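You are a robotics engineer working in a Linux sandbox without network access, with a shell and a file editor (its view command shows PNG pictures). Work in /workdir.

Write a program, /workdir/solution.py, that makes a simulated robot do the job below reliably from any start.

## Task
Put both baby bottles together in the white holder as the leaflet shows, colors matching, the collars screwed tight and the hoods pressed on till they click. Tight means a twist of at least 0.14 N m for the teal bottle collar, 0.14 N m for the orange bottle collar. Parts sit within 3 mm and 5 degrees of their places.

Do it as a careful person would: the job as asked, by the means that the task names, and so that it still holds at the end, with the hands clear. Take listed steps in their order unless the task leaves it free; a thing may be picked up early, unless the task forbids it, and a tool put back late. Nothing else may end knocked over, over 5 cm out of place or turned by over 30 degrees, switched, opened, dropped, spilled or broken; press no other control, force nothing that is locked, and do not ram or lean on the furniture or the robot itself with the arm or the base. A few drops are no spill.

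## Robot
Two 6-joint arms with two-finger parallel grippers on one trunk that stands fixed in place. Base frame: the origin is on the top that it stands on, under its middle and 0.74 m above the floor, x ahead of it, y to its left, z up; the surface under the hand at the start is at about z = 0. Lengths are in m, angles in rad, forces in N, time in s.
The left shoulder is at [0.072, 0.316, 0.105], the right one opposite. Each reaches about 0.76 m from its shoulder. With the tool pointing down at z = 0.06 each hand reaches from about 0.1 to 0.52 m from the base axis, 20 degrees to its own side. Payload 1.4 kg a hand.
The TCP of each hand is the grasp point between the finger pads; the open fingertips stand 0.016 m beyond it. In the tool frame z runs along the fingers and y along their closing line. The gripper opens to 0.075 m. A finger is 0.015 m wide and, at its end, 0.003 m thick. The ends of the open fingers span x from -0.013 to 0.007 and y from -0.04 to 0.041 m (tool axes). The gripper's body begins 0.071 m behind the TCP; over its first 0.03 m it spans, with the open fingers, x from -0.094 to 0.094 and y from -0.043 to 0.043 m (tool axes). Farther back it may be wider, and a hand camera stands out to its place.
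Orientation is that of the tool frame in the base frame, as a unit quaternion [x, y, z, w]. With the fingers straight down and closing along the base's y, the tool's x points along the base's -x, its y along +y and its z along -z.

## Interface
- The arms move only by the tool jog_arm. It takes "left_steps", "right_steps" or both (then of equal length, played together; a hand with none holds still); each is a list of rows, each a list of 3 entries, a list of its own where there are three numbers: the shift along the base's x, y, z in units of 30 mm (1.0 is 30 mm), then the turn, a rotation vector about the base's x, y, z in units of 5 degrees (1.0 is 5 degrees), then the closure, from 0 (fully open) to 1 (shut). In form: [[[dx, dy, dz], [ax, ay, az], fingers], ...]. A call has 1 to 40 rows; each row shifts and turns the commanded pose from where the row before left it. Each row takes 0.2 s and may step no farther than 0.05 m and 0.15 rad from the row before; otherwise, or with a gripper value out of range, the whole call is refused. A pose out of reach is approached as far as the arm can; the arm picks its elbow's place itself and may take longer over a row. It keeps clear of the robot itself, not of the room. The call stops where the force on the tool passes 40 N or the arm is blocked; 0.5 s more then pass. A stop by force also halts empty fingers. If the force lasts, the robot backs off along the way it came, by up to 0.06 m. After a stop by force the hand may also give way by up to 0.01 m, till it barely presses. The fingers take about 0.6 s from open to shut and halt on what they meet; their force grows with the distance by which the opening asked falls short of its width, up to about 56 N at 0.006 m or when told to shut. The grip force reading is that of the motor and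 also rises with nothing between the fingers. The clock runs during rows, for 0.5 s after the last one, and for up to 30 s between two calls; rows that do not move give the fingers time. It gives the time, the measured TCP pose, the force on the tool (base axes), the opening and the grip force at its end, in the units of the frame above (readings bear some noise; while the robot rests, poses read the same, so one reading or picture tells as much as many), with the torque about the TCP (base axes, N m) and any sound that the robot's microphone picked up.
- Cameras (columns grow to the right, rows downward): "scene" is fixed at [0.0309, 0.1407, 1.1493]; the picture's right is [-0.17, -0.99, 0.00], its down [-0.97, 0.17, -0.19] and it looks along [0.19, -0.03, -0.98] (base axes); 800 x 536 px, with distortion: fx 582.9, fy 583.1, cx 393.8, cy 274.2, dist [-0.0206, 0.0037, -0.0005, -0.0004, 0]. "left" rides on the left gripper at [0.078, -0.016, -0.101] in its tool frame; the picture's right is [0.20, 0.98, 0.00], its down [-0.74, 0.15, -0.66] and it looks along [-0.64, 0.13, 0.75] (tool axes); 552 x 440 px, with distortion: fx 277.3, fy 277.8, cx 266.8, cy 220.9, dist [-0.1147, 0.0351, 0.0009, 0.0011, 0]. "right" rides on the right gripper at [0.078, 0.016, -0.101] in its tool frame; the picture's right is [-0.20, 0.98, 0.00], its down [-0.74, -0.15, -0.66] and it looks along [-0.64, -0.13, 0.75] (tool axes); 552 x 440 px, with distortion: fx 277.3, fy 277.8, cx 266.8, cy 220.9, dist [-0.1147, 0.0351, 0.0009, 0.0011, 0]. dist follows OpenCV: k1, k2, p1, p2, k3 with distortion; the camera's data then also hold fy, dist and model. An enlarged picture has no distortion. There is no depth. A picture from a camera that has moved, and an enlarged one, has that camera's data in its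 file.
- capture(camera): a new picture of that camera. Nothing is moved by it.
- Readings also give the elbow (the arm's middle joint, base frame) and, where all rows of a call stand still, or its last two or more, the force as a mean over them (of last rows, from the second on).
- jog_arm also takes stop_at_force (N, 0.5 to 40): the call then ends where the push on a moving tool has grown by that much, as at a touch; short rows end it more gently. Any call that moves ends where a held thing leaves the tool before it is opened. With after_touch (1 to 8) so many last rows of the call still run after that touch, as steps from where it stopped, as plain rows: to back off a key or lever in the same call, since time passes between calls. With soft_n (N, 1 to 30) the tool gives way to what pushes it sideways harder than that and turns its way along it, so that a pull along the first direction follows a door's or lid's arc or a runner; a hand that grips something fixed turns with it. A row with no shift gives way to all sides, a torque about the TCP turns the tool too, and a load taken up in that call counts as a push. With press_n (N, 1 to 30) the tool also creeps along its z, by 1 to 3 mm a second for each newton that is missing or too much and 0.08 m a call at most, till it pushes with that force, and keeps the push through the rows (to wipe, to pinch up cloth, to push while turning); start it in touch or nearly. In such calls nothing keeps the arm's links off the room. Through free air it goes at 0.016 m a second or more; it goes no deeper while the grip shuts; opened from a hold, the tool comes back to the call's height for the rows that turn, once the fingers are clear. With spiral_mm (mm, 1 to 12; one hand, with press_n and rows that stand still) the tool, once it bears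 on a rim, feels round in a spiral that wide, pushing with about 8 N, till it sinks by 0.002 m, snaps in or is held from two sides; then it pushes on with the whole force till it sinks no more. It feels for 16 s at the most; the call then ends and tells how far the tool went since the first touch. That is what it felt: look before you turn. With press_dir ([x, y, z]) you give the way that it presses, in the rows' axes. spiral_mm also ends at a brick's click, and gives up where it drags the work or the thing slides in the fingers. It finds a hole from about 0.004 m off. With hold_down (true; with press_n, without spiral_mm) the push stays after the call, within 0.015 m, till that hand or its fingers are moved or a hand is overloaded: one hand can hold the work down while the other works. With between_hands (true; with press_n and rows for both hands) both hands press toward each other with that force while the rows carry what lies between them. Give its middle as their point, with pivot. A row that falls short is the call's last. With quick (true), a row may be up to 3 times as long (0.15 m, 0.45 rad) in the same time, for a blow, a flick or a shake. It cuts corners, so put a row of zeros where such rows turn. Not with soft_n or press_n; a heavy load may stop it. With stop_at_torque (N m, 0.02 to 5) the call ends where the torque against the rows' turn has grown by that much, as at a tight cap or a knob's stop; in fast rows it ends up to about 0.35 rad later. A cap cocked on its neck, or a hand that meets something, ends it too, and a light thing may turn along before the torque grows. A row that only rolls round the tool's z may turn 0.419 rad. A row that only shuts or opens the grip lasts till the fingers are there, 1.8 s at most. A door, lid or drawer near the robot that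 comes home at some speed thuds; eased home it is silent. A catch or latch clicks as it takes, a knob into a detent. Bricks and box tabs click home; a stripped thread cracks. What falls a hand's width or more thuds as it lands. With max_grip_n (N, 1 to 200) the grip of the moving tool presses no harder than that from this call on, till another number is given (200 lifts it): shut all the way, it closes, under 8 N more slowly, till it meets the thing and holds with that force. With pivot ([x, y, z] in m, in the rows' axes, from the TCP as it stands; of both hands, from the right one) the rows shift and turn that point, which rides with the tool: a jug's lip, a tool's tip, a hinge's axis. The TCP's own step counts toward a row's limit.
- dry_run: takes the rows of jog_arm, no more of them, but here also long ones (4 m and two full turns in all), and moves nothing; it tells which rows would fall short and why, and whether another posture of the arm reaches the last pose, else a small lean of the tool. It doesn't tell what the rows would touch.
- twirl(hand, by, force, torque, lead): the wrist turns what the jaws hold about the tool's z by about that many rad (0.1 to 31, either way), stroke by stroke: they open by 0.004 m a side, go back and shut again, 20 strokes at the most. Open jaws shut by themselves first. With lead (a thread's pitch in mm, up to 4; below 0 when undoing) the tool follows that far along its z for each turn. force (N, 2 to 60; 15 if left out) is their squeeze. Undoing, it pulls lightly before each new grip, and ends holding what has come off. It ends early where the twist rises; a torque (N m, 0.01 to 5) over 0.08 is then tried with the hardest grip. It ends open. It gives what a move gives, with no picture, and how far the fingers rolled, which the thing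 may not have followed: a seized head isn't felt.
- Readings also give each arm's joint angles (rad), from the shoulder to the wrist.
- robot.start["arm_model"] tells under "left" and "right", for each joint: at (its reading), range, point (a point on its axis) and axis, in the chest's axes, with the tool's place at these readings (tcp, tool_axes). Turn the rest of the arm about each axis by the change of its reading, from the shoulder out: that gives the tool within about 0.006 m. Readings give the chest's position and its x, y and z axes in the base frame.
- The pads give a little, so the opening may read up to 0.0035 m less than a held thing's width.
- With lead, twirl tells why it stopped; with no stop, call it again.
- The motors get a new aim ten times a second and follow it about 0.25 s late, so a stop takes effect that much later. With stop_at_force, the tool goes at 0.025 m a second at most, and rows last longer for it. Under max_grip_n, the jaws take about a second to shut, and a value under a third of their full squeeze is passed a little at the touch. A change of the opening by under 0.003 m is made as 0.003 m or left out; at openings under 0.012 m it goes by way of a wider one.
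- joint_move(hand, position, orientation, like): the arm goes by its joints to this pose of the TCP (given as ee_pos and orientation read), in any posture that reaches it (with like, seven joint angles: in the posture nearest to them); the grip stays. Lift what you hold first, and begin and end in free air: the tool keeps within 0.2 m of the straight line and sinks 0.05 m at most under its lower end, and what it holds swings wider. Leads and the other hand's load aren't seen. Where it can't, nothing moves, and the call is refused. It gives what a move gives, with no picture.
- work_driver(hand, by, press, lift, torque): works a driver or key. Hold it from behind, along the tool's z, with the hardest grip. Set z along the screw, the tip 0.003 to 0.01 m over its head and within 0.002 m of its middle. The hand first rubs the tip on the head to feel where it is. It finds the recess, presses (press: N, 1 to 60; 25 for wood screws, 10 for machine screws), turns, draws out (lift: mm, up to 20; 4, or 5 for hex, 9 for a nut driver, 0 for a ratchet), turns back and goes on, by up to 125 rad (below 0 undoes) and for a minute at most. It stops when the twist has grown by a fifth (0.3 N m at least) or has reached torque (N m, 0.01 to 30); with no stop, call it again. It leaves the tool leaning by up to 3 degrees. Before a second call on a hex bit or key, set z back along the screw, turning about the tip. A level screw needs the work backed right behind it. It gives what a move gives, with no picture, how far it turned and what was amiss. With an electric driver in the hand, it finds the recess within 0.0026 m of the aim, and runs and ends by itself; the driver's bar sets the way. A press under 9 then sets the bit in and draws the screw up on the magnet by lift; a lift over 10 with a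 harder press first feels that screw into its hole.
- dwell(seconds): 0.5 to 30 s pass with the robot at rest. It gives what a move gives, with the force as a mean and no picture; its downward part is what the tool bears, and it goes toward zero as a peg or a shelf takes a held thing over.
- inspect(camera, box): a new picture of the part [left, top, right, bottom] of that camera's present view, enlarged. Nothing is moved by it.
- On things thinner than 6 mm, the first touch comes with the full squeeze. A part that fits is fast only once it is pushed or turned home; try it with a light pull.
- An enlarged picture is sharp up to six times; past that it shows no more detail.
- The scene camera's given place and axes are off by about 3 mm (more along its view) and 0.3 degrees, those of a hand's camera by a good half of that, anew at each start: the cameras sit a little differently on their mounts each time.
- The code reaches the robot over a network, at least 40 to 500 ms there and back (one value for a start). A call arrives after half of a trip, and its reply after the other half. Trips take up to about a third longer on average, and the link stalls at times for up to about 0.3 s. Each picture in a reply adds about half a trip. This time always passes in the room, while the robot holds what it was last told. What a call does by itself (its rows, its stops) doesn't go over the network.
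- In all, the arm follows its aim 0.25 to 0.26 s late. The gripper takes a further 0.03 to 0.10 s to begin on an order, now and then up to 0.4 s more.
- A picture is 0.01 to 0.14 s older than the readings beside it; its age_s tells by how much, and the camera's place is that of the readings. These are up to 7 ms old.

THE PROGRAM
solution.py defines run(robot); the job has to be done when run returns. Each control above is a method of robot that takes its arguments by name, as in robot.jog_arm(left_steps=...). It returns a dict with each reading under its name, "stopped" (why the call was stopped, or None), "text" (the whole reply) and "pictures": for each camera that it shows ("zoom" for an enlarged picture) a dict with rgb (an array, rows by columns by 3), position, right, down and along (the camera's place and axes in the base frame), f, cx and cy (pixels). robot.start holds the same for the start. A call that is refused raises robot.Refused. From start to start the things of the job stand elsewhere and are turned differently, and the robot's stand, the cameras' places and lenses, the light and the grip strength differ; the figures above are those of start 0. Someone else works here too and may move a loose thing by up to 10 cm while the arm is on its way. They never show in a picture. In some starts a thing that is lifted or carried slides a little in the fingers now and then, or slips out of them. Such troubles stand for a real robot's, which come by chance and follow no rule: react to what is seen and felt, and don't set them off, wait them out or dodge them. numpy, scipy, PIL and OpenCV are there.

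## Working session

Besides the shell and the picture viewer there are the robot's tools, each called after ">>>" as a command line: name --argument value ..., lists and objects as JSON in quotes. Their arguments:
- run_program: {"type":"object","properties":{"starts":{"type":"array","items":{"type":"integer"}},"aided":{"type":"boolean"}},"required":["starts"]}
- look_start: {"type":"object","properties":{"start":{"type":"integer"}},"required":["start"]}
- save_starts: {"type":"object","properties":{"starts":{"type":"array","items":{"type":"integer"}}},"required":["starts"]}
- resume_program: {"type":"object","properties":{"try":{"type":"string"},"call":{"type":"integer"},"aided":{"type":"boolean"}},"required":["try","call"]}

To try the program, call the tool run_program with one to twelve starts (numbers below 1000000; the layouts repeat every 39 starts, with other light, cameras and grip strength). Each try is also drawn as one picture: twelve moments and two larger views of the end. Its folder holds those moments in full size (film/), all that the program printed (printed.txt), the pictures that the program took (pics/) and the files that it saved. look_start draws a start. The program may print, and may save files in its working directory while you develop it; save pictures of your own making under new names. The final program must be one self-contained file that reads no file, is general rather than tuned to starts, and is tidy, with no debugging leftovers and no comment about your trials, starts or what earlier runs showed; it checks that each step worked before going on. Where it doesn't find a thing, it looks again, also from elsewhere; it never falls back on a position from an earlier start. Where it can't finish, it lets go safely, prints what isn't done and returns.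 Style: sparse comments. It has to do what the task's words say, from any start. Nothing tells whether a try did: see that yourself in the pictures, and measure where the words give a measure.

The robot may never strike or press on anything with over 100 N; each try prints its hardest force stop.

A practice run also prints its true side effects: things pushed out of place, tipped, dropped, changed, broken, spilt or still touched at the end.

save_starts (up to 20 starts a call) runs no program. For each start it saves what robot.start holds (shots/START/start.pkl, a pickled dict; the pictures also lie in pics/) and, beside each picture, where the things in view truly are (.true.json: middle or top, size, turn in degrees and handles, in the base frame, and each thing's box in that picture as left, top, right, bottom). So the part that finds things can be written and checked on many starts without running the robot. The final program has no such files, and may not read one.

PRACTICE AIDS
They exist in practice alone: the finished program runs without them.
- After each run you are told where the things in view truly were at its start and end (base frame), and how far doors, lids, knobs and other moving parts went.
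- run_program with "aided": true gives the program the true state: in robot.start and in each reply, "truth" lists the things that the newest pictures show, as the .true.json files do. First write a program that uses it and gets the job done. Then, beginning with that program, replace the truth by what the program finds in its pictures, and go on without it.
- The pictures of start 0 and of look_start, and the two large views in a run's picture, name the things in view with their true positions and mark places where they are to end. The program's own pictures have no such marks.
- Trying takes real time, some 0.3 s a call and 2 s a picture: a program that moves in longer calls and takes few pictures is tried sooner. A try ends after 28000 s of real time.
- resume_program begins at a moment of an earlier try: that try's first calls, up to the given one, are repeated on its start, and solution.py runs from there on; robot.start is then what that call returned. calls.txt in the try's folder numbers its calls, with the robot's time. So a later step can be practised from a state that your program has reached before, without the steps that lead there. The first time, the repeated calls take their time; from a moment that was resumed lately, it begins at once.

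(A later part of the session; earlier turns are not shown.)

>>> run_program --starts '[140,98,100]' --aided true

```text
start 140: the program ran to its end; ended at 32 s after 10 calls; force stops 0; side effects: none; picture: runs/043_start140/film.png
truly, at the start (base frame, m): bottle holder middle [0.24, -0.065, 0.016], turned -14.0 degrees; tall baby bottle middle [0.177, 0.106, 0.07], turned -172.0 degrees; long vent tube middle [0.426, 0.353, 0.013], turned 22.0 degrees; wide teat middle [0.221, 0.37, 0.019], turned -154.0 degrees; short baby bottle middle [0.407, -0.107, 0.045], turned -159.0 degrees; short vent tube middle [0.548, 0.363, 0.013], turned 171.0 degrees; wide teat middle [0.325, 0.122, 0.025], turned 0.0 degrees; teal bottle collar middle [0.176, -0.374, 0.01], turned -151.0 degrees; teal bottle hood middle [0.327, -0.226, 0.024], turned 51.0 degrees; orange bottle collar middle [0.483, -0.324, 0.01], turned 45.0 degrees; orange bottle hood middle [0.187, -0.205, 0.024], turned -41.0 degrees; drying stand middle [0.339, 0.251, 0.023], turned -104.0 degrees; pink button rim middle [0.315, -0.54, 0.012], turned -90.0 degrees; blue button rim middle [0.245, -0.54, 0.012], turned -90.0 degrees; leaflet middle [0.579, -0.007, 0.133], turned -91.0 degrees
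truly, at the end (base frame, m): bottle holder middle [0.24, -0.065, 0.016], turned -14.0 degrees; tall baby bottle middle [0.177, 0.106, 0.07], turned -172.0 degrees; long vent tube middle [0.426, 0.353, 0.013], turned 22.0 degrees; wide teat middle [0.221, 0.37, 0.019], turned -154.0 degrees; short baby bottle middle [0.407, -0.107, 0.045], turned -159.0 degrees; short vent tube middle [0.548, 0.363, 0.013], turned 171.0 degrees; wide teat middle [0.325, 0.122, 0.025], turned 0.0 degrees; teal bottle collar middle [0.176, -0.374, 0.01], turned -151.0 degrees; teal bottle hood middle [0.327, -0.226, 0.024], turned 51.0 degrees; orange bottle collar middle [0.483, -0.324, 0.01], turned 45.0 degrees; orange bottle hood middle [0.187, -0.205, 0.024], turned -41.0 degrees; blue button rim middle [0.245, -0.54, 0.012], turned -90.0 degrees; pink button rim middle [0.315, -0.54, 0.012], turned -90.0 degrees; drying stand middle [0.339, 0.251, 0.023], turned -104.0 degrees; green button rim middle [0.385, -0.68, 0.012], turned -90.0 degrees
[(np.float64(1.38), array([ 0.571, -0.004,  0.   ]))]

start 98: the program ran to its end; ended at 28 s after 10 calls; force stops 0; side effects: none; picture: runs/043_start98/film.png
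truly, at the start (base frame, m): bottle holder middle [0.294, -0.216, 0.016], turned -90.0 degrees; tall baby bottle middle [0.422, -0.171, 0.07], turned 15.0 degrees; long vent tube middle [0.328, 0.131, 0.013], turned -162.0 degrees; wide teat middle [0.388, -0.091, 0.025], turned -161.0 degrees; short baby bottle middle [0.272, -0.004, 0.045], turned -36.0 degrees; short vent tube middle [0.432, 0.234, 0.013], turned 90.0 degrees; wide teat middle [0.43, -0.289, 0.019], turned -3.0 degrees; teal bottle collar middle [0.347, -0.525, 0.01], turned 175.0 degrees; teal bottle hood middle [0.143, -0.153, 0.024], turned -80.0 degrees; orange bottle hood middle [0.305, -0.388, 0.024], turned 59.0 degrees; leaflet middle [0.591, -0.215, 0.133], turned -89.0 degrees; drying stand middle [0.422, 0.033, 0.023], turned -94.0 degrees
truly, at the end (base frame, m): bottle holder middle [0.294, -0.216, 0.016], turned -90.0 degrees; tall baby bottle middle [0.422, -0.171, 0.07], turned 15.0 degrees; long vent tube middle [0.328, 0.131, 0.013], turned -162.0 degrees; wide teat middle [0.388, -0.091, 0.025], turned -161.0 degrees; short baby bottle middle [0.272, -0.004, 0.045], turned -36.0 degrees; short vent tube middle [0.432, 0.234, 0.013], turned 90.0 degrees; teal bottle collar middle [0.347, -0.525, 0.01], turned 175.0 degrees; orange bottle hood middle [0.305, -0.388, 0.024], turned 59.0 degrees; blue button rim middle [0.245, -0.74, 0.012], turned -90.0 degrees; pink button rim middle [0.315, -0.74, 0.012], turned -90.0 degrees
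[(np.float64(1.43), array([ 0.593, -0.203,  0.   ]))]

start 100: the program ran to its end; ended at 19 s after 6 calls; force stops 0; side effects: none; picture: runs/043_start100/film.png
truly, at the start (base frame, m): bottle holder middle [0.294, 0.228, 0.016], turned -85.0 degrees; tall baby bottle middle [0.275, 0.563, 0.07], turned -145.0 degrees; long vent tube middle [0.184, 0.299, 0.013], turned 175.0 degrees; wide teat middle [0.299, 0.392, 0.019], turned 143.0 degrees; short baby bottle middle [0.176, 0.545, 0.045], turned 117.0 degrees; short vent tube middle [0.379, 0.525, 0.017], turned 20.0 degrees; wide teat middle [0.413, 0.193, 0.019], turned -131.0 degrees; teal bottle collar middle [0.141, -0.072, 0.01], turned -163.0 degrees; teal bottle hood middle [0.488, -0.051, 0.024], turned 100.0 degrees; orange bottle collar middle [0.242, 0.033, 0.01], turned 81.0 degrees; orange bottle hood middle [0.15, 0.042, 0.024], turned -6.0 degrees; pink button rim middle [0.315, -0.34, 0.012], turned -90.0 degrees; orange button rim middle [0.385, -0.41, 0.012], turned -90.0 degrees; red button rim middle [0.315, -0.41, 0.012], turned -90.0 degrees; leaflet middle [0.581, 0.244, 0.133], turned -87.0 degrees; drying stand middle [0.41, 0.435, 0.023], turned -90.0 degrees
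truly, at the end (base frame, m): bottle holder middle [0.294, 0.228, 0.016], turned -85.0 degrees; tall baby bottle middle [0.275, 0.563, 0.07], turned -145.0 degrees; long vent tube middle [0.184, 0.299, 0.013], turned 175.0 degrees; short baby bottle middle [0.176, 0.545, 0.045], turned 117.0 degrees; short vent tube middle [0.379, 0.525, 0.017], turned 20.0 degrees; wide teat middle [0.413, 0.193, 0.019], turned -131.0 degrees; teal bottle collar middle [0.141, -0.072, 0.01], turned -163.0 degrees; teal bottle hood middle [0.488, -0.051, 0.024], turned 100.0 degrees; orange bottle collar middle [0.242, 0.033, 0.01], turned 81.0 degrees; orange bottle hood middle [0.15, 0.042, 0.024], turned -6.0 degrees; yellow button rim middle [0.245, -0.48, 0.012], turned -90.0 degrees; purple button rim middle [0.245, -0.41, 0.012], turned -90.0 degrees; teal button rim middle [0.315, -0.48, 0.012], turned -90.0 degrees; red button rim middle [0.315, -0.41, 0.012], turned -90.0 degrees; blue button rim middle [0.245, -0.34, 0.012], turned -90.0 degrees; pink button rim middle [0.315, -0.34, 0.012], turned -90.0 degrees
[(np.float64(1.55), array([0.579, 0.236, 0.   ]))]
```

```bash
cd /workdir && ./mk && wc -l solution.py && OMP_NUM_THREADS=1 python dev/sim.py 11 2>&1 | tail -5 && python -m pyflakes solution.py 2>&1 | head; ls
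```

```text
2226 solution.py
11 432 calls 590s cpu 19s Both bottles are together.
python3.13: No module named pyflakes
__pycache__
dev
mk
pics
pp
pr
pv
res
runs
shots
simall
sm
solution.py
src
src_old1
src_old2
src_old3
src_old4
src_old5
src_old6
start0
tcall
tiles
tpall
tr
tsall
v
vw
```

>>> run_program --starts '[140]'

```text
start 140: the program ran to its end; ended at 1286 s after 648 calls; force stops 0; side effects: none; picture: runs/044_start140/film.png
truly, at the start (base frame, m): bottle holder middle [0.24, -0.065, 0.016], turned -14.0 degrees; tall baby bottle middle [0.177, 0.106, 0.07], turned -172.0 degrees; long vent tube middle [0.426, 0.353, 0.013], turned 22.0 degrees; wide teat middle [0.221, 0.37, 0.019], turned -154.0 degrees; short baby bottle middle [0.407, -0.107, 0.045], turned -159.0 degrees; short vent tube middle [0.548, 0.363, 0.013], turned 171.0 degrees; wide teat middle [0.325, 0.122, 0.025], turned 0.0 degrees; teal bottle collar middle [0.176, -0.374, 0.01], turned -151.0 degrees; teal bottle hood middle [0.327, -0.226, 0.024], turned 51.0 degrees; orange bottle collar middle [0.483, -0.324, 0.01], turned 45.0 degrees; orange bottle hood middle [0.187, -0.205, 0.024], turned -41.0 degrees; drying stand middle [0.339, 0.251, 0.023], turned -104.0 degrees; pink button rim middle [0.315, -0.54, 0.012], turned -90.0 degrees; blue button rim middle [0.245, -0.54, 0.012], turned -90.0 degrees; leaflet middle [0.579, -0.007, 0.133], turned -91.0 degrees
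truly, at the end (base frame, m): bottle holder middle [0.24, -0.065, 0.016], turned -14.0 degrees; tall baby bottle middle [0.19, -0.051, 0.076], turned 73.0 degrees; long vent tube middle [0.191, -0.052, 0.087], turned -98.0 degrees; short baby bottle middle [0.29, -0.079, 0.051], turned -41.0 degrees; short vent tube middle [0.29, -0.079, 0.062], turned 84.0 degrees; teal bottle collar middle [0.19, -0.051, 0.145], turned 117.0 degrees; teal bottle hood middle [0.19, -0.051, 0.17], turned 41.0 degrees; orange bottle collar middle [0.29, -0.079, 0.095], turned 179.0 degrees; orange bottle hood middle [0.29, -0.079, 0.12], turned -121.0 degrees; blue button rim middle [0.245, -0.54, 0.012], turned -90.0 degrees; pink button rim middle [0.315, -0.54, 0.012], turned -90.0 degrees; purple button rim middle [0.245, -0.61, 0.012], turned -90.0 degrees; red button rim middle [0.315, -0.61, 0.012], turned -90.0 degrees; orange button rim middle [0.385, -0.61, 0.012], turned -90.0 degrees; yellow button rim middle [0.245, -0.68, 0.012], turned -90.0 degrees; teal button rim middle [0.315, -0.68, 0.012], turned -90.0 degrees
Trouble: the short bottle is not where it was
Both bottles are together.
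```

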